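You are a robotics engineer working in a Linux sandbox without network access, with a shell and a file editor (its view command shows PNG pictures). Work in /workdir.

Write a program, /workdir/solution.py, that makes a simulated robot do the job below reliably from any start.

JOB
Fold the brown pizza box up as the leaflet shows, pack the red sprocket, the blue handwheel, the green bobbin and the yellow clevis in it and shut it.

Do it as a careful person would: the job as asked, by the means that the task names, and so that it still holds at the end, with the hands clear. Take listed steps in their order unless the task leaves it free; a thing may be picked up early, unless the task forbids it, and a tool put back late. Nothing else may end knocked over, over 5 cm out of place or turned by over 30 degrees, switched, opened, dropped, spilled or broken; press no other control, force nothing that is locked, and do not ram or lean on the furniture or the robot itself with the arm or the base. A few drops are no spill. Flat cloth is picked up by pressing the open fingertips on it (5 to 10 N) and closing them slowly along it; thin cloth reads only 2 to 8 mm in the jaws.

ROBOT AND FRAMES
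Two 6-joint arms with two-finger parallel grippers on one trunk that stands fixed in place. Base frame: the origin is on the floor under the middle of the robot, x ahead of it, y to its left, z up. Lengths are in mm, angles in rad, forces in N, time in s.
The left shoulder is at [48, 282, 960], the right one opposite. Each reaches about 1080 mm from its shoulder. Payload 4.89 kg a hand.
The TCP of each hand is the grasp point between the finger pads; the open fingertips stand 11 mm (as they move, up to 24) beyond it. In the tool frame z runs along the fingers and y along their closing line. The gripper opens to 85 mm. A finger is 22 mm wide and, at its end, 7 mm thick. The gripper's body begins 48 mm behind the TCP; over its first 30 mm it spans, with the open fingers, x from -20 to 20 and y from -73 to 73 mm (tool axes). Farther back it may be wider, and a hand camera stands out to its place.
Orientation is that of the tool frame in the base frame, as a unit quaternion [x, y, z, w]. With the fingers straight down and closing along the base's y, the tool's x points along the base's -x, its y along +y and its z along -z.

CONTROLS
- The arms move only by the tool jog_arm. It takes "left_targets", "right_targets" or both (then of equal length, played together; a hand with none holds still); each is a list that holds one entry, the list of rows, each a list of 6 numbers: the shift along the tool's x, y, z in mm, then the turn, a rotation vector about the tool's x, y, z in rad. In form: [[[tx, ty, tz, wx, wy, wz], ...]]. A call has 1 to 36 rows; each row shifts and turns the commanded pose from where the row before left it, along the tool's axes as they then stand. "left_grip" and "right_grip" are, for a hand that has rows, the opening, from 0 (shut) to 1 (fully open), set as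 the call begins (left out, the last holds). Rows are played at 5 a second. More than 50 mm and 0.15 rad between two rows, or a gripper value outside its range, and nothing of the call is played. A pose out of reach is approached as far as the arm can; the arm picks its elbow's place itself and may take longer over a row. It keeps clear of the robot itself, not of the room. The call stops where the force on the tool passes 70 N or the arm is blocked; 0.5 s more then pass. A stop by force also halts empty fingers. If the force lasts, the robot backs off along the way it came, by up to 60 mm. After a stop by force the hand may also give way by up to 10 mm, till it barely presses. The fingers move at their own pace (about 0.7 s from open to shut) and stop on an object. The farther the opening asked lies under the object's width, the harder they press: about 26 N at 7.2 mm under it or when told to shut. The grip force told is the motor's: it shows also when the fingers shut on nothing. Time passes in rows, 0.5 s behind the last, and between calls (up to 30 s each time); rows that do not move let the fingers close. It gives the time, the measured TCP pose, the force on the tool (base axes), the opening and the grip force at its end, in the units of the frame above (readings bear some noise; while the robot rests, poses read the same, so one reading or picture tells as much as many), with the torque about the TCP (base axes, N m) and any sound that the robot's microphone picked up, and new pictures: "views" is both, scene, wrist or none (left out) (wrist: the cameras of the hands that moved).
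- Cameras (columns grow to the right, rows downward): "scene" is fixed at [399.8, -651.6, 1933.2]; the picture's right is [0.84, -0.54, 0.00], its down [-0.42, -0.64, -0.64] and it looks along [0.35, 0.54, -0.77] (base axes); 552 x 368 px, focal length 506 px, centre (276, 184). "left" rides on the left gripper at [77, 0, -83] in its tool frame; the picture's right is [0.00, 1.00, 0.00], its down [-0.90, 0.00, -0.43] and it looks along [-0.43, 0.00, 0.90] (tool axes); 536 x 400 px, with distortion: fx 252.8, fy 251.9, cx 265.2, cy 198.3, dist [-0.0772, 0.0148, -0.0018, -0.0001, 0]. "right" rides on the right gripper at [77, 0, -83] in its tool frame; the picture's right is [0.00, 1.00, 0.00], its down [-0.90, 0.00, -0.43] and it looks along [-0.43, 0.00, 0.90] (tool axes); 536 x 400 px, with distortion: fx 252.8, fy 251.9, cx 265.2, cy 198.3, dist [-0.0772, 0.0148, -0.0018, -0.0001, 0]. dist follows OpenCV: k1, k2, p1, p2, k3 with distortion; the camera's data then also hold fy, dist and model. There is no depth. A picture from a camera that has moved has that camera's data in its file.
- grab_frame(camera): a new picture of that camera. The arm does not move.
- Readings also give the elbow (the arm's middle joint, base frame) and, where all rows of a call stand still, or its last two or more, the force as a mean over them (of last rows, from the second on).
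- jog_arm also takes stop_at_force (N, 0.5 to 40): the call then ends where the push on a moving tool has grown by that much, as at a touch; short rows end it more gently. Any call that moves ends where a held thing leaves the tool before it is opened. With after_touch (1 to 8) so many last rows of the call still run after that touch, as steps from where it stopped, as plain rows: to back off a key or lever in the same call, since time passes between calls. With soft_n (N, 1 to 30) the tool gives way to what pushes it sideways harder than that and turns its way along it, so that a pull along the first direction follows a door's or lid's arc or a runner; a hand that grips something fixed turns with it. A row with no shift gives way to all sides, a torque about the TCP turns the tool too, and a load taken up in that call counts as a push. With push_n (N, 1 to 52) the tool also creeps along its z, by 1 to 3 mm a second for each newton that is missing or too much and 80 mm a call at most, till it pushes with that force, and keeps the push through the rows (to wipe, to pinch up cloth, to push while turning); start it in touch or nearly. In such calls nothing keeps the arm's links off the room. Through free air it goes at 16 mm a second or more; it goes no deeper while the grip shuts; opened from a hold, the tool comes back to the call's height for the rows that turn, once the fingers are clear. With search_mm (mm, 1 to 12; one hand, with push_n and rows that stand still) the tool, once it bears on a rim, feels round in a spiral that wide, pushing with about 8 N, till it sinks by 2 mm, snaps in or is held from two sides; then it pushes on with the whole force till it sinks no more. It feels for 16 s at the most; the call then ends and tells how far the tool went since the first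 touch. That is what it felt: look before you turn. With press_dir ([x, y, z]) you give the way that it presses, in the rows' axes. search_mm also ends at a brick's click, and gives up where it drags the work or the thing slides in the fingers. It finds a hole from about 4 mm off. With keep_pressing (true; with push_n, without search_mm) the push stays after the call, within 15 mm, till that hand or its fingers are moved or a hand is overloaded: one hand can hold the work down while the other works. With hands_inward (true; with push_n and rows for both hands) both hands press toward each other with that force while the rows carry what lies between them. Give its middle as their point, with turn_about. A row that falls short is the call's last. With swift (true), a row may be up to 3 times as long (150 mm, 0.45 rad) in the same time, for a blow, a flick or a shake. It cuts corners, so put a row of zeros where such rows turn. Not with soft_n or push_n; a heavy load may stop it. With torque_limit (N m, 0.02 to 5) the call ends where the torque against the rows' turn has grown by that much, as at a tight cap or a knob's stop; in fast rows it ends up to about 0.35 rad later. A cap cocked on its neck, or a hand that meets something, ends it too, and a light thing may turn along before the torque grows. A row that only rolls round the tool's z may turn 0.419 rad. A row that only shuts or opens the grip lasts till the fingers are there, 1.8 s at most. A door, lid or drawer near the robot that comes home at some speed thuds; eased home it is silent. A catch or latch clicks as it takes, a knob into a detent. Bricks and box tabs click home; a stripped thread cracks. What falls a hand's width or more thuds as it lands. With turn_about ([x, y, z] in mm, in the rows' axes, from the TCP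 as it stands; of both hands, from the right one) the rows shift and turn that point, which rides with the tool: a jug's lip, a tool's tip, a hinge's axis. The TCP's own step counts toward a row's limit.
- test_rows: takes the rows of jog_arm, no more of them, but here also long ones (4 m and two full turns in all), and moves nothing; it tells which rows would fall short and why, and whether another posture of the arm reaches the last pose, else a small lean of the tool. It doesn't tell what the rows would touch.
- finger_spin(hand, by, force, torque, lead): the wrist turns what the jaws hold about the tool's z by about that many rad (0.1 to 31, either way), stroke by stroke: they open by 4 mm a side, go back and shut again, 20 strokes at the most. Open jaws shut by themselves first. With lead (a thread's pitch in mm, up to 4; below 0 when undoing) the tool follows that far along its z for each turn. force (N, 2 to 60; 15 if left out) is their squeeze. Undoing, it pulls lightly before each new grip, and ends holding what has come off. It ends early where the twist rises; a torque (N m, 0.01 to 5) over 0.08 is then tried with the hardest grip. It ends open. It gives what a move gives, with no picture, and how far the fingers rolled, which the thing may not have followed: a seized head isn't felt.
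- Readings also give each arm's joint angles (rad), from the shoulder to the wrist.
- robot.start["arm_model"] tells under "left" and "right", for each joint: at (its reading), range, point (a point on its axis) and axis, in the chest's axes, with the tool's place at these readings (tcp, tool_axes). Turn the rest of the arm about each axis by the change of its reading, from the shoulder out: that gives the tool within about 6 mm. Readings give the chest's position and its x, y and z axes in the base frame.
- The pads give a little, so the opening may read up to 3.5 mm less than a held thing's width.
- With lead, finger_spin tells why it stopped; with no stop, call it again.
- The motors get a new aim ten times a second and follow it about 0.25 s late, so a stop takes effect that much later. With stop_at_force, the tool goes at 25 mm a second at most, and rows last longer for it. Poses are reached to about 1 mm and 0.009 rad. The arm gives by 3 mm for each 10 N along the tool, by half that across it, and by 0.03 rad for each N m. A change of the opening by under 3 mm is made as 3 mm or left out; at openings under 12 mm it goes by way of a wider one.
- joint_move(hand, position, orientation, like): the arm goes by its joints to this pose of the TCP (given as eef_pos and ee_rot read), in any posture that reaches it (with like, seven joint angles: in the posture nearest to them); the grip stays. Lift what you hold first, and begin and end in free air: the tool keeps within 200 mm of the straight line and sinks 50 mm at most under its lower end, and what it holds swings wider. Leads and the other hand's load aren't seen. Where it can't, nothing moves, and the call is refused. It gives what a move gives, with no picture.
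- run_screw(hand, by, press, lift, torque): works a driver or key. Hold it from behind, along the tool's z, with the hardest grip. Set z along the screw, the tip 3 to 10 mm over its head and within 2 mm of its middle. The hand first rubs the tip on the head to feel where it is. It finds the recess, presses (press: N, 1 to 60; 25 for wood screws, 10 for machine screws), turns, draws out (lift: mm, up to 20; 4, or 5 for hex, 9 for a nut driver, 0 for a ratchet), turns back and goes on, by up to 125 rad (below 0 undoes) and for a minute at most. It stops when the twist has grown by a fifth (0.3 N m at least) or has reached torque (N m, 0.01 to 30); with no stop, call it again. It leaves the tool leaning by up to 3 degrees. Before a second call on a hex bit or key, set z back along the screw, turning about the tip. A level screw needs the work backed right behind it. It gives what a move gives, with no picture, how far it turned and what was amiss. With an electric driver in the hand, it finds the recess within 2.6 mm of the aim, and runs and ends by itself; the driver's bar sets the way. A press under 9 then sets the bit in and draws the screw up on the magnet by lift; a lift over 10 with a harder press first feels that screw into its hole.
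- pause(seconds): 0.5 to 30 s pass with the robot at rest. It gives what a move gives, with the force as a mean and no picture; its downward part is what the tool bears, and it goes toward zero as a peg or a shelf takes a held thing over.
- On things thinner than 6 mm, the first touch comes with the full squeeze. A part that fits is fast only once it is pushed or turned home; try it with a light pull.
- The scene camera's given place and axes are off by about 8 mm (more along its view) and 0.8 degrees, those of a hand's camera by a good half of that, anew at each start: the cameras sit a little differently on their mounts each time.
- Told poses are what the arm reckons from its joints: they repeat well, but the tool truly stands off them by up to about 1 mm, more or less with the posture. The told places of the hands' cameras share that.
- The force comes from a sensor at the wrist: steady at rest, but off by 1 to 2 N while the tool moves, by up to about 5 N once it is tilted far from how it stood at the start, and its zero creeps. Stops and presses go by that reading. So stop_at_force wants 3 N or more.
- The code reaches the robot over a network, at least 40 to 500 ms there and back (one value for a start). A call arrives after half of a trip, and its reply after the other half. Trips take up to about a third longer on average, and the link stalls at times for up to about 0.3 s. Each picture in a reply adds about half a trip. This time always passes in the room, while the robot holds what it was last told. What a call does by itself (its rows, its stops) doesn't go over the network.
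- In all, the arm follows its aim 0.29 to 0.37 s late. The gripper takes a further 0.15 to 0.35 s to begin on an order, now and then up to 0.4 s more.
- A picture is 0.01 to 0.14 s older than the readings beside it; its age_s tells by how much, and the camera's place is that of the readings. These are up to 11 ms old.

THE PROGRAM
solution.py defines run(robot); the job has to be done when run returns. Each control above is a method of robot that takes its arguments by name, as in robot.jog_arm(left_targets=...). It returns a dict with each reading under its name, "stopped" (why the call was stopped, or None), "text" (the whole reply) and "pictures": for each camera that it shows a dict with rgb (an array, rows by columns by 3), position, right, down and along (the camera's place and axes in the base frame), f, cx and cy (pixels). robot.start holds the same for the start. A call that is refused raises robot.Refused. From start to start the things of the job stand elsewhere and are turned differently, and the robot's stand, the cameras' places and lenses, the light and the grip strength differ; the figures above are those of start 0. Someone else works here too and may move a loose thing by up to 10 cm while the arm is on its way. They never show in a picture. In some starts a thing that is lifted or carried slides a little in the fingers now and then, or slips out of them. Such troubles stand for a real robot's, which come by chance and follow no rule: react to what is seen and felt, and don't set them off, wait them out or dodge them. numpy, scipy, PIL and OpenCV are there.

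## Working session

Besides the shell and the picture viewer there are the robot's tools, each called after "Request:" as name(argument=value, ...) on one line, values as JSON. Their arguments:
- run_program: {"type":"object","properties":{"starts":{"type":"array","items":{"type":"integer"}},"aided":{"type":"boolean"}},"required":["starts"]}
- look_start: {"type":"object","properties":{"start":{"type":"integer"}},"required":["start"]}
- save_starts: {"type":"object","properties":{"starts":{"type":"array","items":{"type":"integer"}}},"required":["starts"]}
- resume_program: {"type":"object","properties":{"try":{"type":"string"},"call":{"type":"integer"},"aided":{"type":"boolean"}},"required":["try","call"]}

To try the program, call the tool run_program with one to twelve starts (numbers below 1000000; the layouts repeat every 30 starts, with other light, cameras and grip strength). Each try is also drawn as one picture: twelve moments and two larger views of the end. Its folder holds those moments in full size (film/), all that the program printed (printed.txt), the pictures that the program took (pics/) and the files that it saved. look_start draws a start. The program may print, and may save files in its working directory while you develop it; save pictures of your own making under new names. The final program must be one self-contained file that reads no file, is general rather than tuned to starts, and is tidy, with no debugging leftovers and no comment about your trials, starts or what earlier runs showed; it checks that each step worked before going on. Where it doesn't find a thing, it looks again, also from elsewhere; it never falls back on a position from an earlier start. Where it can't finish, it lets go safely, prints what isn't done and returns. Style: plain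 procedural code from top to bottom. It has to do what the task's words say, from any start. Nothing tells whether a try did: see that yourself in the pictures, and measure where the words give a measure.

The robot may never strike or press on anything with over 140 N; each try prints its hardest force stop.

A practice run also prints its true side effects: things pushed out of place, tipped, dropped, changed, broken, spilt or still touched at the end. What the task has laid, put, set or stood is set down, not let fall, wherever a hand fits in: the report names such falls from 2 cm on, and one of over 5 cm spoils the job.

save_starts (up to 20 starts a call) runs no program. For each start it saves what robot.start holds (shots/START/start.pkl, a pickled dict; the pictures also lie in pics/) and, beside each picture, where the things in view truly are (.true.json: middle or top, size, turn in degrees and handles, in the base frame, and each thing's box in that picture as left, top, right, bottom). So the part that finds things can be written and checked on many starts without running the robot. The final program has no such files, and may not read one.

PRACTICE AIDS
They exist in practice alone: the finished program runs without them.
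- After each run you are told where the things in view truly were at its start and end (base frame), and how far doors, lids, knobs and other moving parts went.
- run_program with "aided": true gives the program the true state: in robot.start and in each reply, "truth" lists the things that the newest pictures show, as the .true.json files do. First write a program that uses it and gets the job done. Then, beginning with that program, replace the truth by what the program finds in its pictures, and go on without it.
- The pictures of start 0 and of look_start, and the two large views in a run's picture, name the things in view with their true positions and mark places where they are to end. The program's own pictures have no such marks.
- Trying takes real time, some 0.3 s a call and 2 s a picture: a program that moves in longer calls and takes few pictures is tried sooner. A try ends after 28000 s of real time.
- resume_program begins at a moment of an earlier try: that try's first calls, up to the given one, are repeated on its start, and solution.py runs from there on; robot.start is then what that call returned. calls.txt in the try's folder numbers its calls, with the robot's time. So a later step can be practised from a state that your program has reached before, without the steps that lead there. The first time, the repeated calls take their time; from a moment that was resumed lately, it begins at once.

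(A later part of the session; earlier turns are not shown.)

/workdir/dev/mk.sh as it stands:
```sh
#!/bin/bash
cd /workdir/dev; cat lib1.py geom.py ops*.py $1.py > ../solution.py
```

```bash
    move({h: holding(*now)}, grip={h: 25}, rest=2)
    pinch(h)
    move({h: through(holding, [now, bent])}, 25)
    wait(6)
    move({h: through(holding, [bent, rest])}, 25)
    set_grip(h, 25)
    move({h: holding(*rest, 75)}, 20)
    S['fold'].update({'back': 33, 'lid': 0, name: 68})


def fold_wing(h):
    s = SIDE[h]
    fold_by_pinch(h, h + ' wing', (s * 106, 255), (s * cos(38), sin(38)), (-s, 0), (40, 8, 118), (38, 3, 70))


def fold_flap():
    fold_by_pinch('right', 'flap', (-20, 345), (-sin(25), cos(25)), (-1, 0), (24, 2, 118), (32, 2, 68))
E
cat > f_shut.py <<'E'


# ---------------------------------------------------------------- shutting

def fingertip_corners(y, z):
    return np.array([(x, y + np.sign(y) * thick, z) for x in (-11, 11) for thick in (0, 7)])


def fork(back, lid, gap, width, depth, lean):
    """The open left hand with its inner finger on the lid's outside, depth from the lid's front, and its outer
    finger in the direction gap from there: position, rotation and the outer fingertip's corners (box frame)."""
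    Q, t = folded({'back': back, 'lid': lid})['lid']
    slope = max(back + lid, 90 - lean)
    outside = np.array([0, sin(slope), -cos(slope)])
    spot = Q @ [0, PANELS['flap'][1][1], 0] + t - depth * np.array([0, cos(slope), sin(slope)])
    y, z = unit(gap), np.array([0, -sin(lean), -cos(lean)])
    z = unit(z - y * (z @ y))
    R = np.column_stack([np.cross(y, z), y, z])
    inner = fingertip_corners(-width / 2, tip_length(width)) @ R.T
    p = spot - inner[(inner @ outside).argmin()]
    return p, R, p + fingertip_corners(width / 2, tip_length(width)) @ R.T


def lower_lid():
    """Bring the lid over the tray and lower it with both wings pushed in, so that they slide inside the sides."""
    def at_wings(back, lid, out):
        slope = back + lid
        p, R, corners = fork(back, lid, [79, -23, -19], 85, np.interp(slope, [40, 110, 122, 158], [18, 30, 32, 50]),
                             np.interp(slope, [30, 90], [15, 0]))
        x, y, z = corners[corners[:, 0].argmin()]
        return {'left': (world(p + [81.5 + out - x, 0, 0]), S['B'] @ R),
                'right': reaching('right', [-84.5 - out, y, z], [tan(15), 0, -1], [-1, 0, 0], (-11, 0, 24))}

    def both(keys):
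        return {h: [at_wings(*key)[h] for key in keys] for h in HANDS}
    start = (min(S['fold']['back'] - 10, 88), S['fold']['lid'])
    hold_down('right', [-50, -93, 50], 22, 0, force=18)
    travel({'left': moved(at_wings(*start, 24)['left'], [0, 25, 0])}, 270, {'left': 85})
    keys = [start] + [key for key in [(60, 4), (88, 12)] if sum(key) > sum(start)] + [(91, 31)]
    move({'left': through(lambda back, lid: at_wings(back, lid, 24)['left'], keys)}, 20, rest=1)
    wait(5)
    lift(['right'], 30)
    beside = at_wings(91, 31, 35)['right']
    move({'right': [shifted('right', [-70, 0, 40]), moved(beside, [-20, 0, 0]), beside]}, 25)
    move(both([(91, 31, 24), (91, 31, 0)]), 4, rest=2)
    move(both([(91, lid, 0) for lid in range(38, 69, 6)]), 6, rest=2)
    move(both([(91, 68, 16)]), 4, rest=2)
    S['fold'].update({'back': 90, 'lid': 65, 'left wing': 87, 'right wing': 87, 'left back ear': 90, 'right back ear': 90})


def tuck_flap():
    """With the right hand behind the box, push the flap in and lower the lid until the flap is inside the front wall."""
    def behind(y):
        return reaching('right', [-10, y, 36], [tan(5), -tan(15), -1], [0, 1, 0], (-11, 0, 11))

    def at_flap(lid, out, up=0):
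        p, R, corners = fork(90, lid, [56, -36, -22], 70, 25, -2)
        x, y, _ = corners[corners[:, 1].argmax()]
        return world(p + [52 - x, 96.5 - 183 * sin(lid) - out - y, up]), S['B'] @ R
    travel({'right': behind(115), 'left': at_flap(S['fold']['lid'], 25, 25)}, grip={'right': 85, 'left': 70})
    move({'right': behind(95)}, 4)
    set_box(*world([0, -3, 0])[:2], S['yaw'])
    move({'left': at_flap(71, 22)}, 5, rest=1)
    move({'left': at_flap(71, 0)}, 4, rest=1)
    move({'left': [at_flap(lid, 0) for lid in (75, 78, 81)]}, 3, rest=1)
    move({'left': [at_flap(81, 12, 3), at_flap(81, 12, 45)]}, 6)
    move({'right': behind(115)}, 10)
    S['fold'].update(lid=81, flap=95)


def press_lid():
    """Press the lid flush: the fingertips lie across its front edge and end on the front wall."""
    travel({'left': reaching('left', [0, -84, 100], -UP, [0, 1, 0])}, grip={'left': 0})
    move({'left': shifted('left', [0, 0, -52])}, 3, stop_at_force=7)
    S['flush'] = in_box(fingertip('left'))[2] < 55.5
    wait(5)
    S['fold'].update(lid=90, flap=91)
E
cat > e_pack.py <<'E'


# ---------------------------------------------------------------- packing

def slanted(p, heading, lean, width):
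    """The pose of the right hand, camera uppermost, whose pads hold a part that stands at p."""
    d = np.array([cos(heading), sin(heading), 0])
    R = frame(d * sin(lean) - UP * cos(lean), d)
    return p + UP * (3 + 11 * sin(lean) + 9 * cos(lean)) - R[:, 2] * (tip_length(width) - 9), R


def pack(name):
    h = 'right'
    long, short, high, spot = PARTS[name][:4]
    part = S['parts'][name]
    p, q = np.r_[part[:2], S['table']], world([*spot, CARD])
    down = bearing(h, q) - 22
    options = []
    for off in [*range(-105, -14, 5), *range(20, 60, 5)]:
        heading = bearing(h, p) + off
        turn = (heading - part[2] + 45) % 180 - 45
        width = short if turn < 45 else long
        askew = abs((turn + 45) % 90 - 45) * (long != short)
        for lean in range(0, 46, 3):
            if max(stretch(h, slanted(p, heading, lean, width)), stretch(h, slanted(q + 80 * UP, down, lean, width))) < STRETCH:
                options.append((lean + 2 * askew + .05 * abs(off + 30) + 10 * (off > 0) + 5 * (width > short), heading, lean, width))
                break
    _, heading, lean, width = min(options)
    P = slanted(p, heading, lean, width)
    travel({h: moved(P, 60 * UP)}, grip={h: width + 24})
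    move({h: P}, 12)
    set_grip(h, 0)
    if opening(h) < 10:
        raise Trouble('missed')
    Q = slanted(q, down, lean, width)
    move({h: [moved(P, 75 * UP), moved(Q, 75 * UP), moved(Q, 12 * UP)]}, 25)
    move({h: moved(Q, -6 * UP)}, 3, stop_at_force=3)
    set_grip(h, width + 12)
    move({h: moved(Q, 90 * UP)}, 15)
E
cat > c_vision.py <<'E'


# ---------------------------------------------------------------- looking

PARTS = {'red sprocket': (50, 50, 21, (27, -47)), 'green bobbin': (40, 40, 24, (-27, -17)),
         'blue handwheel': (47, 47, 22, (27, 17)), 'yellow clevis': (47, 26, 20, (-27, 50))}


def lookout(h, heading=0):
    """A pose from which a hand's camera sees the whole box; heading swings the hand round the box."""
    s = SIDE[h]
    out = turned(UP, s * heading) @ [0, -s, 0] @ S['B'] * -1
    return reaching(h, [0, 60, 235] + 105 * out, -UP - tan(8) * out, out)


def withdraw():
    """Take both hands straight up and out to their lookouts."""
    take_stand(HANDS)
    travel({h: lookout(h) for h in HANDS}, 260)
    move({h: S['aim'][h] for h in HANDS}, grip={h: 0 for h in HANDS}, rest=3)
E
cat > g_main.py <<'E'


# ---------------------------------------------------------------- the job

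def let_go():
    """After trouble: open a hand that pinches the card and draw it back."""
    take_stand(HANDS)
    for h in HANDS:
        if 1.5 < opening(h) < 12:
            set_grip(h, 30)
        p, R = S['aim'][h]
        move({h: (p - 30 * R[:, 2], R)}, 10)


def attempt(what, action, done, tries=3):
    """Do a step and look at the result, again if need be."""
    for _ in range(tries):
        try:
            action()
        except Trouble as trouble:
            print('Trouble while %s: %s' % (what, trouble))
            let_go()
        withdraw()
        look(what)
        if done():
            return
    raise Trouble(what + ' did not work')


def bent(least, *names):
    return lambda: all(S['fold'][name] > least for name in names)


def bring_to(place):
    def there():
        return np.linalg.norm(S['c'][:2] - place) < 7
    if not there():
        attempt('sliding the box', lambda: drag(place), there, 4)


def place_blank():
    bring_to(turning_place())
    attempt('turning the blank', swing, lambda: abs(wrap(S['yaw'] - 90)) < 5)
    bring_to(working_place())


def fold_tray():
    attempt('lifting the sides', buckle_sides, bent(10, 'left side', 'right side'))
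    for h in HANDS:
        attempt('folding the %s side' % h, lambda: fold_side(h), bent(70, h + ' side'))
    for end in ('back', 'front'):
        for h in HANDS:
            attempt('folding the %s %s ear' % (h, end), lambda: fold_ear(h, end), bent(70, '%s %s ear' % (h, end)))
    attempt('squaring the sides', square_sides, bent(74, 'left side', 'right side'))
    attempt('raising the front wall', raise_front, bent(35, 'front'))
    attempt('bending the inner wall', curl_front, bent(30, 'inner'))
    attempt('locking the front wall', lock_front, lambda: S['locked'])


def fold_lid():
    attempt('raising the back wall', raise_back, bent(18, 'back'))
    bring_to((max(S['c'][0], 745), S['c'][1]))
    for h in HANDS:
        attempt('folding the %s wing' % h, lambda: fold_wing(h), bent(55, h + ' wing'))
    attempt('folding the flap', fold_flap, bent(55, 'flap'))


def pack_parts():
    for name in PARTS:
        attempt('packing the ' + name, lambda: pack(name), lambda: np.abs(in_box([*S['parts'][name][:2], 0])[:2]).max() < 70)


def shut_box():
    attempt('lowering the lid', lower_lid, bent(55, 'lid'))
    attempt('tucking the flap in', tuck_flap, bent(77, 'lid'))
    attempt('pressing the lid home', press_lid, lambda: S['flush'] and S['fold']['lid'] > 86)


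def run(robot):
    S.update(robot=robot, heard='', table=740., fold={name: 0. for name in PANELS}, parts={}, carrying=False)
    note(robot.start)
    S['aim'] = {h: measured(h) for h in HANDS}
    try:
        survey()
        place_blank()
        calibrate()
        fold_tray()
        fold_lid()
        pack_parts()
        shut_box()
        print('The box is folded, packed and shut.')
    except Trouble as trouble:
        print('Not done: %s' % trouble)
E
cat > z_truth.py <<'E'
# ---- dev: truth-based looking, saving the pictures
import pickle
np.set_printoptions(precision=1,suppress=True,linewidth=200)
TN={'wall top':'top','inner wall':'inner','front wall':'front','back wall':'back','lid':'lid','lid flap':'flap'}
for a,b in (('right','left'),('left','right')):
    for k,v in (('side','side'),('front ear','front ear'),('back ear','back ear'),('lid wing','wing')): TN[a+' '+k]=b+' '+v
D={'n':0,'truth':{},'fold':{},'box':None}
def shoot(cams,tag):
    out=[]; seen={}
    for c in cams:
        r=S['robot'].grab_frame(camera=c); p=dict(r['pictures'][c]); p['name']=c
        if c in HANDS: p['tool']=measured(c)
        out.append(p); seen.update({t['name'].replace('brown pizza box ',''):t for t in r.get('truth') or []})
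    D['truth'].update(seen); D['fold'].update({TN[k]:t['now'] for k,t in seen.items() if k in TN})
    if not hasattr(S['robot'],'arm'):
        pickle.dump(dict(pics=out,truth=dict(D['truth']),seen=list(seen),fold=dict(D['fold']),tag=tag,guess=dict(S['fold']),box=(*S.get('c',[0,0])[:2],S.get('yaw'))),open('look%02d.pkl'%D['n'],'wb'))
    D['n']+=1
    return seen
def look(tag='',cams=HANDS):
    seen=shoot(cams,tag); b=D['truth']['brown pizza box']; set_box(*b['centre'][:2],b['yaw'])
    new={TN[k]:t['now'] for k,t in seen.items() if k in TN}; old=D.get('shown',{}); S['fold'].update(new); D['shown']=dict(D['fold'])
    for n in PARTS:
        if n in D['truth']: S['parts'][n]=np.array([*D['truth'][n]['centre'][:2],D['truth'][n]['yaw']])
    print('%2d %4ds %s:'%(D['n']-1,S['reply']['time_s'],tag),b['centre'][:2],b['yaw'],{''.join(w[0] for w in k.split()) if ' ' in k else k:round(v) for k,v in new.items() if abs(v-old.get(k,0))>1.5})
def survey():
    set_box(800,200,90)
    goal={h:reaching(h,in_box([740,y,S['table']+330]),-UP,[0,1,0]) for h,y in (('left',300),('right',-180))}
    travel(goal,300,{h:0 for h in HANDS}); look('survey',('scene','left','right'))
    feel_table(); print('edge',S['edge'],'table',S['table']); withdraw(); look('first')
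def calibrate():
    for h in HANDS:
        for heading in (45,90):
            move({h:lookout(h,heading)},rest=2); shoot([h],'calib')
        move({h:lookout(h)})
E
cat > mk.sh <<'E'
#!/bin/bash
cd /workdir/src; cat [a-g]_*.py "$@" > ../solution.py
E
chmod +x mk.sh; ./mk.sh z_truth.py
cat > fake.py <<'E'
"""Offline check of ../solution.py on the saved layouts: python fake.py [-v] start ..."""
import sys, inspect, json, glob, os, numpy as np
sys.path.insert(0,'/workdir/dev')
import importlib.util
sp=importlib.util.spec_from_file_location('old','/workdir/dev/fake.py'); old=importlib.util.module_from_spec(sp); sp.loader.exec_module(old)
from scipy.spatial.transform import Rotation as Rot
EDGES=json.load(open('/workdir/src/edges.json'))
class Fake(old.Fake):
    def __init__(s,n,edge=None):
        s.T={}
        for f in glob.glob(f'/workdir/shots/{n}/pics/*.true.json'):
            d=json.load(open(f))
            for t in (d if isinstance(d,list) else d.get('things',d)):
                if 'now' not in t: s.T[t['name']]=t
        old.Fake.__init__(s,edge or EDGES[str(n)],0)
    def reply(s,stopped=None):
        r=old.Fake.reply(s,stopped); r['truth']=list(s.T.values()); r['heard']='click'
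        for h in s.arm:
            if s.w[h]==0: r[h+'_grip_width']=getattr(s,'held',0)
        return r
    def jog_arm(s,**k):
        st=[f.function for f in inspect.stack(0)]; S=s.g['S']; fn=[f for f in st if f not in ('jog_arm','move','travel','<lambda>','attempt','lift','touch','press','set_grip','hold_down','pinch','fold_by_pinch')][0]
        s.held=2.9*('pinch' in st)+40*('pack' in st); what=[f.frame.f_locals['what'] for f in inspect.stack(0) if f.function=='attempt']
        L=s.log.setdefault((what[0] if what else '',fn),{'gap':999,'left':[9,0,0,0,999],'right':[9,0,0,0,999]})
        rows={h:k[h+'_targets'][0] for h in s.arm if h+'_targets' in k}
        for h in rows:
            if h+'_grip' in k: s.w[h]=85*k[h+'_grip']
        for i in range(len(next(iter(rows.values())))):
            s.n+=1; hit=False
            for h,r in rows.items():
                v=np.array(r[i]); p,R=s.pose[h]; assert np.linalg.norm(v[:3])<=50 and np.linalg.norm(v[3:])<=.15
                q=p+R@v[:3]; Q=R@Rot.from_rotvec(v[3:]).as_matrix()
                if 'stop_at_force' in k:
                    t=q+s.g['tip_length'](s.w[h])*Q[:,2]; floor=740 if fn in ('feel_table','buckle_sides') else 743 if (p+24*R[:,2])[2]<790 else 792
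                    if q[2]<p[2]-.5 and t[2]<floor+.01: q[2]+=floor-t[2]; hit=True
                    if fn=='feel_table' and t[2]<738 and t[0]+11>s.edge: q[0]=s.edge-11; hit=True
                s.pose[h]=(q,Q); a=s.arm[h]; a.ik(q,Q); m=np.minimum(a.q-a.rng[:,0],a.rng[:,1]-a.q); m=np.r_[m,abs(np.sin(a.q[4]))]
                if m.min()<L[h][0]: L[h][:2]=m.min(),m.argmin()+1
                L[h][2]=max(L[h][2],a.err); L[h][3]=max(L[h][3],a.jump)
            A,B=[s.arm[h].spheres(*s.pose[h],s.w[h]) for h in s.arm]
            L['gap']=min(L['gap'],(np.linalg.norm(A[:,None,:3]-B[None,:,:3],axis=2)-A[:,None,3]-B[None,:,3]).min())
            for h,C in (('left',A),('right',B)):
                if h in rows:
                    if fn=='withdraw' or 'travel' in st:
                        H=old.hand(s.w[h]); p,R=s.pose[h]; X=s.g['in_box'](p+H[:,:3]@R.T)
                        for nm,(Q,t) in s.g['folded'](S['fold']).items():
                            Y=(X-t)@Q; poly=np.array(s.g['PANELS'][nm][3]); lo,hi=poly.min(0),poly.max(0)
                            d=(np.linalg.norm(np.c_[np.maximum(0,np.maximum(lo-Y[:,:2],Y[:,:2]-hi)),Y[:,2]-1.5],axis=1)-H[:,3]-1.5).min()
                            if d<3: L.setdefault('box',{}); key=h[0]+':'+nm; L['box'][key]=min(L['box'].get(key,99),round(d))
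                    C=C[C[:,3]>6]; dx=np.maximum(0,s.edge-C[:,0]); dz=C[:,2]-740
                    leaf=(s.edge+360+0.3*np.clip(dz,0,300)-C[:,0])*.95+np.maximum(0,dz-300)+np.maximum(0,-250-C[:,1])
                    L[h][4]=min(L[h][4],(np.minimum(np.where(dz>0,np.hypot(dx,dz),dx),leaf)-C[:,3]).min())
            if hit: return s.reply('as much as was asked')
        return s.reply()
def check(n,every,edge=None):
    g={'print':lambda *a,**k:(print(*a) if str(a[0]).startswith(('Not','Trou')) else None)}; exec(open('/workdir/solution.py').read(),g); f=Fake(n,edge); f.g=g; S=g['S']; b=f.T['brown pizza box']
    def after(name,fn):
        o=g[name]
        def w(*a):
            r=o(*a); fn(*a); return r
        g[name]=w
    after('drag',lambda goal:b.update(centre=[*goal,741])); after('swing',lambda:b.update(yaw=90))
    after('pack',lambda n:f.T[n].update(centre=g['world']([*g['PARTS'][n][3],13])))
    os.chdir('/tmp'); g['run'](f); print('== start',n,'edge',f.edge,'box',np.round(b['centre'][:2]),'rows',f.n)
    for t,L in f.log.items():
        bad=L['gap']<20 or any(L[h][0]<.15 or L[h][2]>1 or L[h][3]>.5 or L[h][4]<12 for h in f.arm) or 'box' in L
        if bad or every: print('  ',*t,'gap %d'%L['gap'],*['%s j%d %.2f err %.0f jump %.2f room %d;'%(h[0],L[h][1],L[h][0],L[h][2],L[h][3],L[h][4]) for h in f.arm if L[h][0]<9],L.get('box',''))
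if __name__=='__main__':
    a=sys.argv[1:]
    for x in a:
        if x!='-v': check(int(x.split(':')[0]),'-v' in a,float(x.split(':')[1]) if ':' in x else None)
E
python3 - <<'P'
import json,glob
E={}
for s in range(30):
    T={}
    for f in glob.glob(f'/workdir/shots/{s}/pics/*.true.json'):
        d=json.load(open(f)); d=d if isinstance(d,list) else d.get('things',d)
        for t in d: T[t['name']]=t
    print(s,[(k,t['centre'],t['yaw'],t['size']) for k,t in T.items() if 'leaflet' in k])
P
```

```text
0 []
1 []
2 []
3 []
4 []
5 []
6 []
7 []
8 []
9 []
10 []
11 []
12 []
13 []
14 []
15 []
16 []
17 []
18 []
19 []
20 []
21 []
22 []
23 []
24 []
25 []
26 []
27 []
28 []
29 []
```

```bash
cd /workdir && ls -la src dev && cat src/mk.sh
```

```text
dev:
total 172
drwxr-xr-x 2 agent agent 4096 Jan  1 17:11 .
drwxr-xr-x 8 agent agent 4096 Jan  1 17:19 ..
-rw-r--r-- 1 agent agent 1012 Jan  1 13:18 e1.py
-rw-r--r-- 1 agent agent 1041 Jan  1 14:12 e10.py
-rw-r--r-- 1 agent agent  175 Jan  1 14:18 e11.py
-rw-r--r-- 1 agent agent  465 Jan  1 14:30 e12.py
-rw-r--r-- 1 agent agent  781 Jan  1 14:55 e13.py
-rw-r--r-- 1 agent agent  568 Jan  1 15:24 e14.py
-rw-r--r-- 1 agent agent  258 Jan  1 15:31 e15.py
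-rw-r--r-- 1 agent agent  346 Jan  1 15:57 e16.py
-rw-r--r-- 1 agent agent  895 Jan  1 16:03 e17.py
-rw-r--r-- 1 agent agent  660 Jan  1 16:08 e18.py
-rw-r--r-- 1 agent agent  889 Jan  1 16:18 e19.py
-rw-r--r-- 1 agent agent 1308 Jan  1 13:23 e2.py
-rw-r--r-- 1 agent agent  358 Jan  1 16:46 e20.py
-rw-r--r-- 1 agent agent  534 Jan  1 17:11 e21.py
-rw-r--r-- 1 agent agent 2212 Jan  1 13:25 e3.py
-rw-r--r-- 1 agent agent 1225 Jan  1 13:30 e4.py
-rw-r--r-- 1 agent agent 1428 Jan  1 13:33 e5.py
-rw-r--r-- 1 agent agent 1777 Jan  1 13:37 e6.py
-rw-r--r-- 1 agent agent 1513 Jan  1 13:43 e7.py
-rw-r--r-- 1 agent agent 1524 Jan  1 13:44 e8.py
-rw-r--r-- 1 agent agent 1259 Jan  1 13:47 e9.py
-rw-r--r-- 1 agent agent 6861 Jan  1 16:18 fake.py
-rw-r--r-- 1 agent agent 1758 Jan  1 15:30 geom.py
-rw-r--r-- 1 agent agent 4892 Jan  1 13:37 lib0.py
-rw-r--r-- 1 agent agent 6463 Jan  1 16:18 lib1.py
-rwxr-xr-x 1 agent agent   80 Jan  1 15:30 mk.sh
-rw-r--r-- 1 agent agent  547 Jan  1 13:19 mont.py
-rw-r--r-- 1 agent agent 1305 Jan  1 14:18 ops1.py
-rw-r--r-- 1 agent agent 2887 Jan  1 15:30 ops2.py
-rw-r--r-- 1 agent agent 3302 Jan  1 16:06 ops3.py
-rw-r--r-- 1 agent agent 3049 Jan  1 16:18 ops4.py
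-rw-r--r-- 1 agent agent 4988 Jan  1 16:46 ops5.py
-rwxr-xr-x 1 agent agent  307 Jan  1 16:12 pr.sh
-rw-r--r-- 1 agent agent 1343 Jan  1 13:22 rect.py
-rw-r--r-- 1 agent agent  987 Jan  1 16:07 s.py
-rw-r--r-- 1 agent agent 1029 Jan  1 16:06 scan.py
-rw-r--r-- 1 agent agent  633 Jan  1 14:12 survey.py

src:
total 72
drwxr-xr-x 2 agent agent  4096 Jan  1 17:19 .
drwxr-xr-x 8 agent agent  4096 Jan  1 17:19 ..
-rw-r--r-- 1 agent agent  8815 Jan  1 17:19 a_core.py
-rw-r--r-- 1 agent agent  2509 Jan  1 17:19 b_model.py
-rw-r--r-- 1 agent agent   777 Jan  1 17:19 c_vision.py
-rw-r--r-- 1 agent agent 12808 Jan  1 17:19 d_steps.py
-rw-r--r-- 1 agent agent  1669 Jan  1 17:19 e_pack.py
-rw-r--r-- 1 agent agent  3977 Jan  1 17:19 f_shut.py
-rw-r--r-- 1 agent agent  4975 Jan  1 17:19 fake.py
-rw-r--r-- 1 agent agent  3031 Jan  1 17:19 g_main.py
-rwxr-xr-x 1 agent agent    66 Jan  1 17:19 mk.sh
-rw-r--r-- 1 agent agent  2184 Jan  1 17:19 z_truth.py
#!/bin/bash
cd /workdir/src; cat [a-g]_*.py "$@" > ../solution.py
```

```bash
cd /workdir/src && cat a_core.py b_model.py c_vision.py
```

```text
"""Fold the pizza box, pack the four parts in it and shut it.

Lengths are in mm, angles in degrees.  The box frame has its origin on the table under the middle of the
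box's floor, y toward the lid and z up.  The box is worked on with its lid toward the robot, so that +x is
the left arm's side.  A pose is a pair (position, rotation matrix) in the robot's base frame.
"""
import cv2
import numpy as np
from scipy.spatial.transform import Rotation

HANDS = ('left', 'right')
SIDE = {'left': 1, 'right': -1}
OTHER = {'left': 'right', 'right': 'left'}
UP = np.array([0., 0., 1.])
FINGERS_DOWN = np.diag([-1., 1., -1.])
TIP = (0, 0, 24)      # the end of the shut fingers in the tool frame
STRETCH = 785         # the longest comfortable way from shoulder to wrist
S = {}                # what is known of the robot and the things


class Trouble(Exception):
    """A step did not go as it should."""


# ---------------------------------------------------------------- small geometry

def sin(a):
    return np.sin(np.radians(a))


def cos(a):
    return np.cos(np.radians(a))


def tan(a):
    return np.tan(np.radians(a))


def wrap(a):
    return (a + 180) % 360 - 180


def unit(v):
    return np.array(v, float) / np.linalg.norm(v)


def turned(axis, angle):
    return cv2.Rodrigues(unit(axis) * np.radians(angle))[0]


def frame(z, x):
    """The rotation with this z axis whose x axis is nearest to x."""
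    z = unit(z)
    x = unit(x - z * (z @ x))
    return np.column_stack([x, np.cross(z, x), z])


def set_box(x, y, yaw):
    S['c'], S['B'], S['yaw'] = np.array([x, y, S['table']]), turned(UP, yaw), yaw


def world(p):
    return S['c'] + np.array(p, float) @ S['B'].T


def in_box(p):
    return (np.array(p, float) - S['c']) @ S['B']


# ---------------------------------------------------------------- poses of the hands

def tip_length(width):
    """How far the fingertips stand beyond the TCP at this opening."""
    return 24 - 13 * (width / 85) ** 2.7


def from_shoulder(h, p):
    return np.array([p[0] - 60, p[1] - 420 * SIDE[h], 0])


def bearing(h, p):
    """The heading of the arm's plane when its wrist is at p."""
    d = from_shoulder(h, p)
    return np.degrees(np.arctan2(d[1], d[0]) + SIDE[h] * np.arcsin(min(1, 134 / np.linalg.norm(d))))


def stretch(h, pose):
    """The distance from the shoulder to the first wrist joint."""
    p, R = pose
    wrist = p - 242 * R[:, 2]
    w = from_shoulder(h, wrist) + UP * (wrist[2] - 960)
    return np.linalg.norm(w + 100 * unit(np.cross(np.cross(UP, w), R[:, 2])))


def at(p, z, x, point=TIP):
    """The pose that puts this point of the tool at p, with the tool's axes z and x (all in the box frame)."""
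    R = S['B'] @ frame(z, x)
    return world(p) - R @ point, R


def reaching(h, p, z, x, point=TIP):
    """The same, but leaning toward the shoulder as far as the arm's reach demands."""
    away = unit(from_shoulder(h, world(p))) @ S['B']
    for lean in range(0, 56, 2):
        pose = at(p, unit(z) + tan(lean) * away, x, point)
        if stretch(h, pose) < STRETCH:
            break
    return pose


def moved(pose, d):
    return pose[0] + S['B'] @ d, pose[1]


def shifted(h, d):
    return moved(S['aim'][h], d)


def measured(h):
    r = S['reply']
    return np.array(r[h + '_eef_pos'], float), Rotation.from_quat(r[h + '_ee_rot']).as_matrix()


def fingertip(h, point=TIP):
    p, R = measured(h)
    return p + R @ point


def opening(h):
    return S['reply'][h + '_grip_width']


def lean_and_spin(h, pose):
    """A hand's attitude as a lean (two numbers) and a spin, counted so that the last joint stays in its range."""
    p, R = pose
    axis = np.cross(-UP, R[:, 2])
    size = np.linalg.norm(axis)
    lean = axis / max(size, 1e-9) * np.arctan2(size, -R[2, 2])
    M = Rotation.from_rotvec(-lean).as_matrix() @ R @ FINGERS_DOWN
    limit = np.radians(180 + bearing(h, p - 242 * R[:, 2]))
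    return np.array([lean[0], lean[1], (np.arctan2(M[1, 0], M[0, 0]) - limit) % (2 * np.pi) + limit - 2 * np.pi])


def turning(h, a, b):
    """The attitudes between two poses as a function of 0..1, and the size of the turn in rad."""
    direct = Rotation.from_matrix(a[1].T @ b[1]).as_rotvec()
    first = lean_and_spin(h, a)
    change = lean_and_spin(h, b) - first
    if np.linalg.norm(direct) < .7 and abs(change[2]) < 3:
        return lambda u: a[1] @ Rotation.from_rotvec(direct * u).as_matrix(), np.linalg.norm(direct)

    def attitude(u):
        x, y, spin = first + change * u
        return (Rotation.from_rotvec([x, y, 0]) * Rotation.from_rotvec([0, 0, spin])).as_matrix() @ FINGERS_DOWN
    return attitude, np.hypot(change[0], change[1]) + abs(change[2])


# ---------------------------------------------------------------- moving

def note(reply):
    S['reply'] = reply
    S['heard'] += reply.get('heard') or ''
    return reply


def wait(seconds):
    note(S['robot'].pause(seconds=seconds))


def take_stand(hands):
    """Make the hands' aims what they now are, allowing for the give of the arm."""
    for h in hands:
        p, R = measured(h)
        force = np.array(S['reply'][h + '_force'])
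        S['aim'][h] = (p - .3 * force * (np.linalg.norm(force) > 2.5), R)


def move(ways, step=40, turn=.13, grip=None, rest=0, **options):
    """Take each hand through its pose or list of poses, in rows of at most step mm and turn rad.

    grip gives openings in mm, rest a number of still rows at the end.  Returns whether a touch ended the move.
    """
    ways = {h: [S['aim'][h]] + (w if isinstance(w, list) else [w]) for h, w in ways.items()}
    paths = {h: [w[0]] for h, w in ways.items()}
    for i in range(1, max(len(w) for w in ways.values())):
        legs = {h: (w[min(i, len(w)) - 1], w[min(i, len(w) - 1)]) for h, w in ways.items()}
        turns = {h: turning(h, a, b) for h, (a, b) in legs.items()}
        n = int(np.ceil(max(max(np.linalg.norm(b[0] - a[0]) / step, turns[h][1] / turn, 1e-3) for h, (a, b) in legs.items())))
        for h, (a, b) in legs.items():
            paths[h] += [(a[0] + (b[0] - a[0]) * u, turns[h][0](u)) for u in np.arange(1, n + 1) / n]
    for path in paths.values():
        path += [path[-1]] * rest
    done, total = 0, len(path) - 1
    while done < total:
        call = {h + '_grip': min(1., width / 85) for h, width in (grip or {}).items()}
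        for h, path in paths.items():
            poses = [S['aim'][h]] + path[done + 1:done + 37]
            call[h + '_targets'] = [[np.r_[R.T @ (q - p), Rotation.from_matrix(R.T @ Q).as_rotvec()].tolist()
                                     for (p, R), (q, Q) in zip(poses, poses[1:])]]
            S['aim'][h] = poses[-1]
        try:
            reply = note(S['robot'].jog_arm(**call, **options))
        except S['robot'].Refused as refusal:
            take_stand(paths)
            raise Trouble('a move was refused: %s' % refusal)
        stop = reply['stopped'] or next((key for key in reply if 'out of reach' in key), '')
        if stop or 'push_n' in options:
            take_stand(paths)
        if 'as much as was asked' in stop:
            return True
        if 'left the tool' in stop and not S['carrying']:
            done += int(stop.split('row ')[1].split()[0])
            return move({h: path[min(done, total):] for h, path in paths.items()}, 49, .149, grip, **options)
        if stop:
            raise Trouble(stop)
        done += 36
    return False


def travel(goals, height=150, grip=None):
    """Go up to this height over the table, across, and down to the goals."""
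    ways = {}
    for h, (q, Q) in goals.items():
        p, R = S['aim'][h]
        z = max(S['table'] + height, min(p[2], q[2]))
        ways[h] = [(np.r_[p[:2], max(z, p[2])], R), (np.r_[q[:2], max(z, q[2])], Q), (q, Q)]
    move(ways, 45, .145, grip)


def set_grip(h, width):
    move({h: S['aim'][h]}, grip={h: width}, rest=3)


def downward(h):
    return (-UP @ S['aim'][h][1]).tolist()


def touch(h, way, step=40):
    """Move by way (box frame) until the hand meets something."""
    if not move({h: shifted(h, way)}, step, stop_at_force=4):
        raise Trouble('the %s hand found nothing to touch' % h)


def press(h, force):
    """Come down on what lies under the fingertips and keep pressing on it."""
    touch(h, [0, 0, -40])
    move({h: S['aim'][h]}, rest=3, push_n=force, keep_pressing=True, press_dir=downward(h))


def hold_down(h, p, out, back, camera=None, force=25):
    """Hold the box down at p with the shut fingers, leaning outward and back to leave room for the other hand."""
    s = SIDE[h]
    pose = reaching(h, np.add(p, [0, 0, 22]), [-s * tan(out), -tan(back), -1], camera or [s, 0, 0])
    travel({h: pose}, grip={h: 0})
    press(h, force)


def lift(hands, by):
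    move({h: shifted(h, [0, 0, by]) for h in hands}, rest=1)
    take_stand(hands)


# ---------------------------------------------------------------- the box

def blank():
    """The panels of the blank: name -> (parent, a point on the crease, the crease's axis, flat outline)."""
    def mirrored(half):
        return half + [(-x, y) for x, y in half[::-1]]
    panels = {
        'floor': (None, None, None, mirrored([(91.5, -96.5), (91.5, 96.5)])),
        'front': ('floor', (0, -96.5), (-1, 0), mirrored([(91, -96.5), (91, -145.5)])),
        'top': ('front', (0, -145.5), (-1, 0), mirrored([(88, -145.5), (88, -152.2)])),
        'inner': ('top', (0, -152.2), (-1, 0), mirrored([(87, -152.2), (85, -200)])),
        'back': ('floor', (0, 96.5), (1, 0), mirrored([(91, 96.5), (91, 145.6)])),
        'lid': ('back', (0, 145.6), (1, 0), mirrored([(86.8, 145.6), (86.8, 328.6)])),
        'flap': ('lid', (0, 328.6), (1, 0), mirrored([(81, 328.6), (72, 368.7)]))}
    for h, s in SIDE.items():
        for name, parent, (x, y), axis, outline in (
                ('side', 'floor', (91.5, 0), (0, -s), [(91.5, -93.2), (140.6, -93.2), (140.6, 93.2), (91.5, 93.2)]),
                ('front ear', h + ' side', (0, -93.2), (-1, 0), [(93.5, -93.2), (93.5, -151), (127, -151), (139, -139), (139, -93.2)]),
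                ('back ear', h + ' side', (0, 93.2), (1, 0), [(93.5, 93.2), (93.5, 148), (127, 148), (139, 136), (139, 93.2)]),
                ('wing', 'lid', (86.8, 0), (0, -s), [(86.8, 152), (105, 160), (119, 177), (125.3, 197), (125.3, 305), (86.8, 321)])):
            panels[h + ' ' + name] = (parent, (s * x, y), axis, [(s * u, v) for u, v in outline])
    return panels


PANELS = blank()
CARD = 3              # its thickness
OVERHANG = 117        # the table's edge lies this far behind the middle of the floor while the tray is folded


def folded(angles):
    """The rotation and shift of each panel (box frame) at these crease angles."""
    placed = {'floor': (np.eye(3), np.zeros(3))}
    for name, (parent, point, axis, _) in PANELS.items():
        if parent:
            R, t = placed[parent]
            Q, hinge = turned([*axis, 0], angles.get(name, 0)), np.array([*point, CARD / 2])
            placed[name] = (R @ Q, R @ (hinge - Q @ hinge) + t)
    return placed


def distance_from_blank(p, centre, yaw):
    """How far a point of the table lies from the flat blank at this place."""
    q = tuple((np.r_[np.subtract(p[:2], centre[:2]), 0] @ turned(UP, yaw))[:2])
    return -max(cv2.pointPolygonTest(np.float32(panel[3]), q, True) for panel in PANELS.values())


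# ---------------------------------------------------------------- looking

PARTS = {'red sprocket': (50, 50, 21, (27, -47)), 'green bobbin': (40, 40, 24, (-27, -17)),
         'blue handwheel': (47, 47, 22, (27, 17)), 'yellow clevis': (47, 26, 20, (-27, 50))}


def lookout(h, heading=0):
    """A pose from which a hand's camera sees the whole box; heading swings the hand round the box."""
    s = SIDE[h]
    out = turned(UP, s * heading) @ [0, -s, 0] @ S['B'] * -1
    return reaching(h, [0, 60, 235] + 105 * out, -UP - tan(8) * out, out)


def withdraw():
    """Take both hands straight up and out to their lookouts."""
    take_stand(HANDS)
    travel({h: lookout(h) for h in HANDS}, 260)
    move({h: S['aim'][h] for h in HANDS}, grip={h: 0 for h in HANDS}, rest=3)
```

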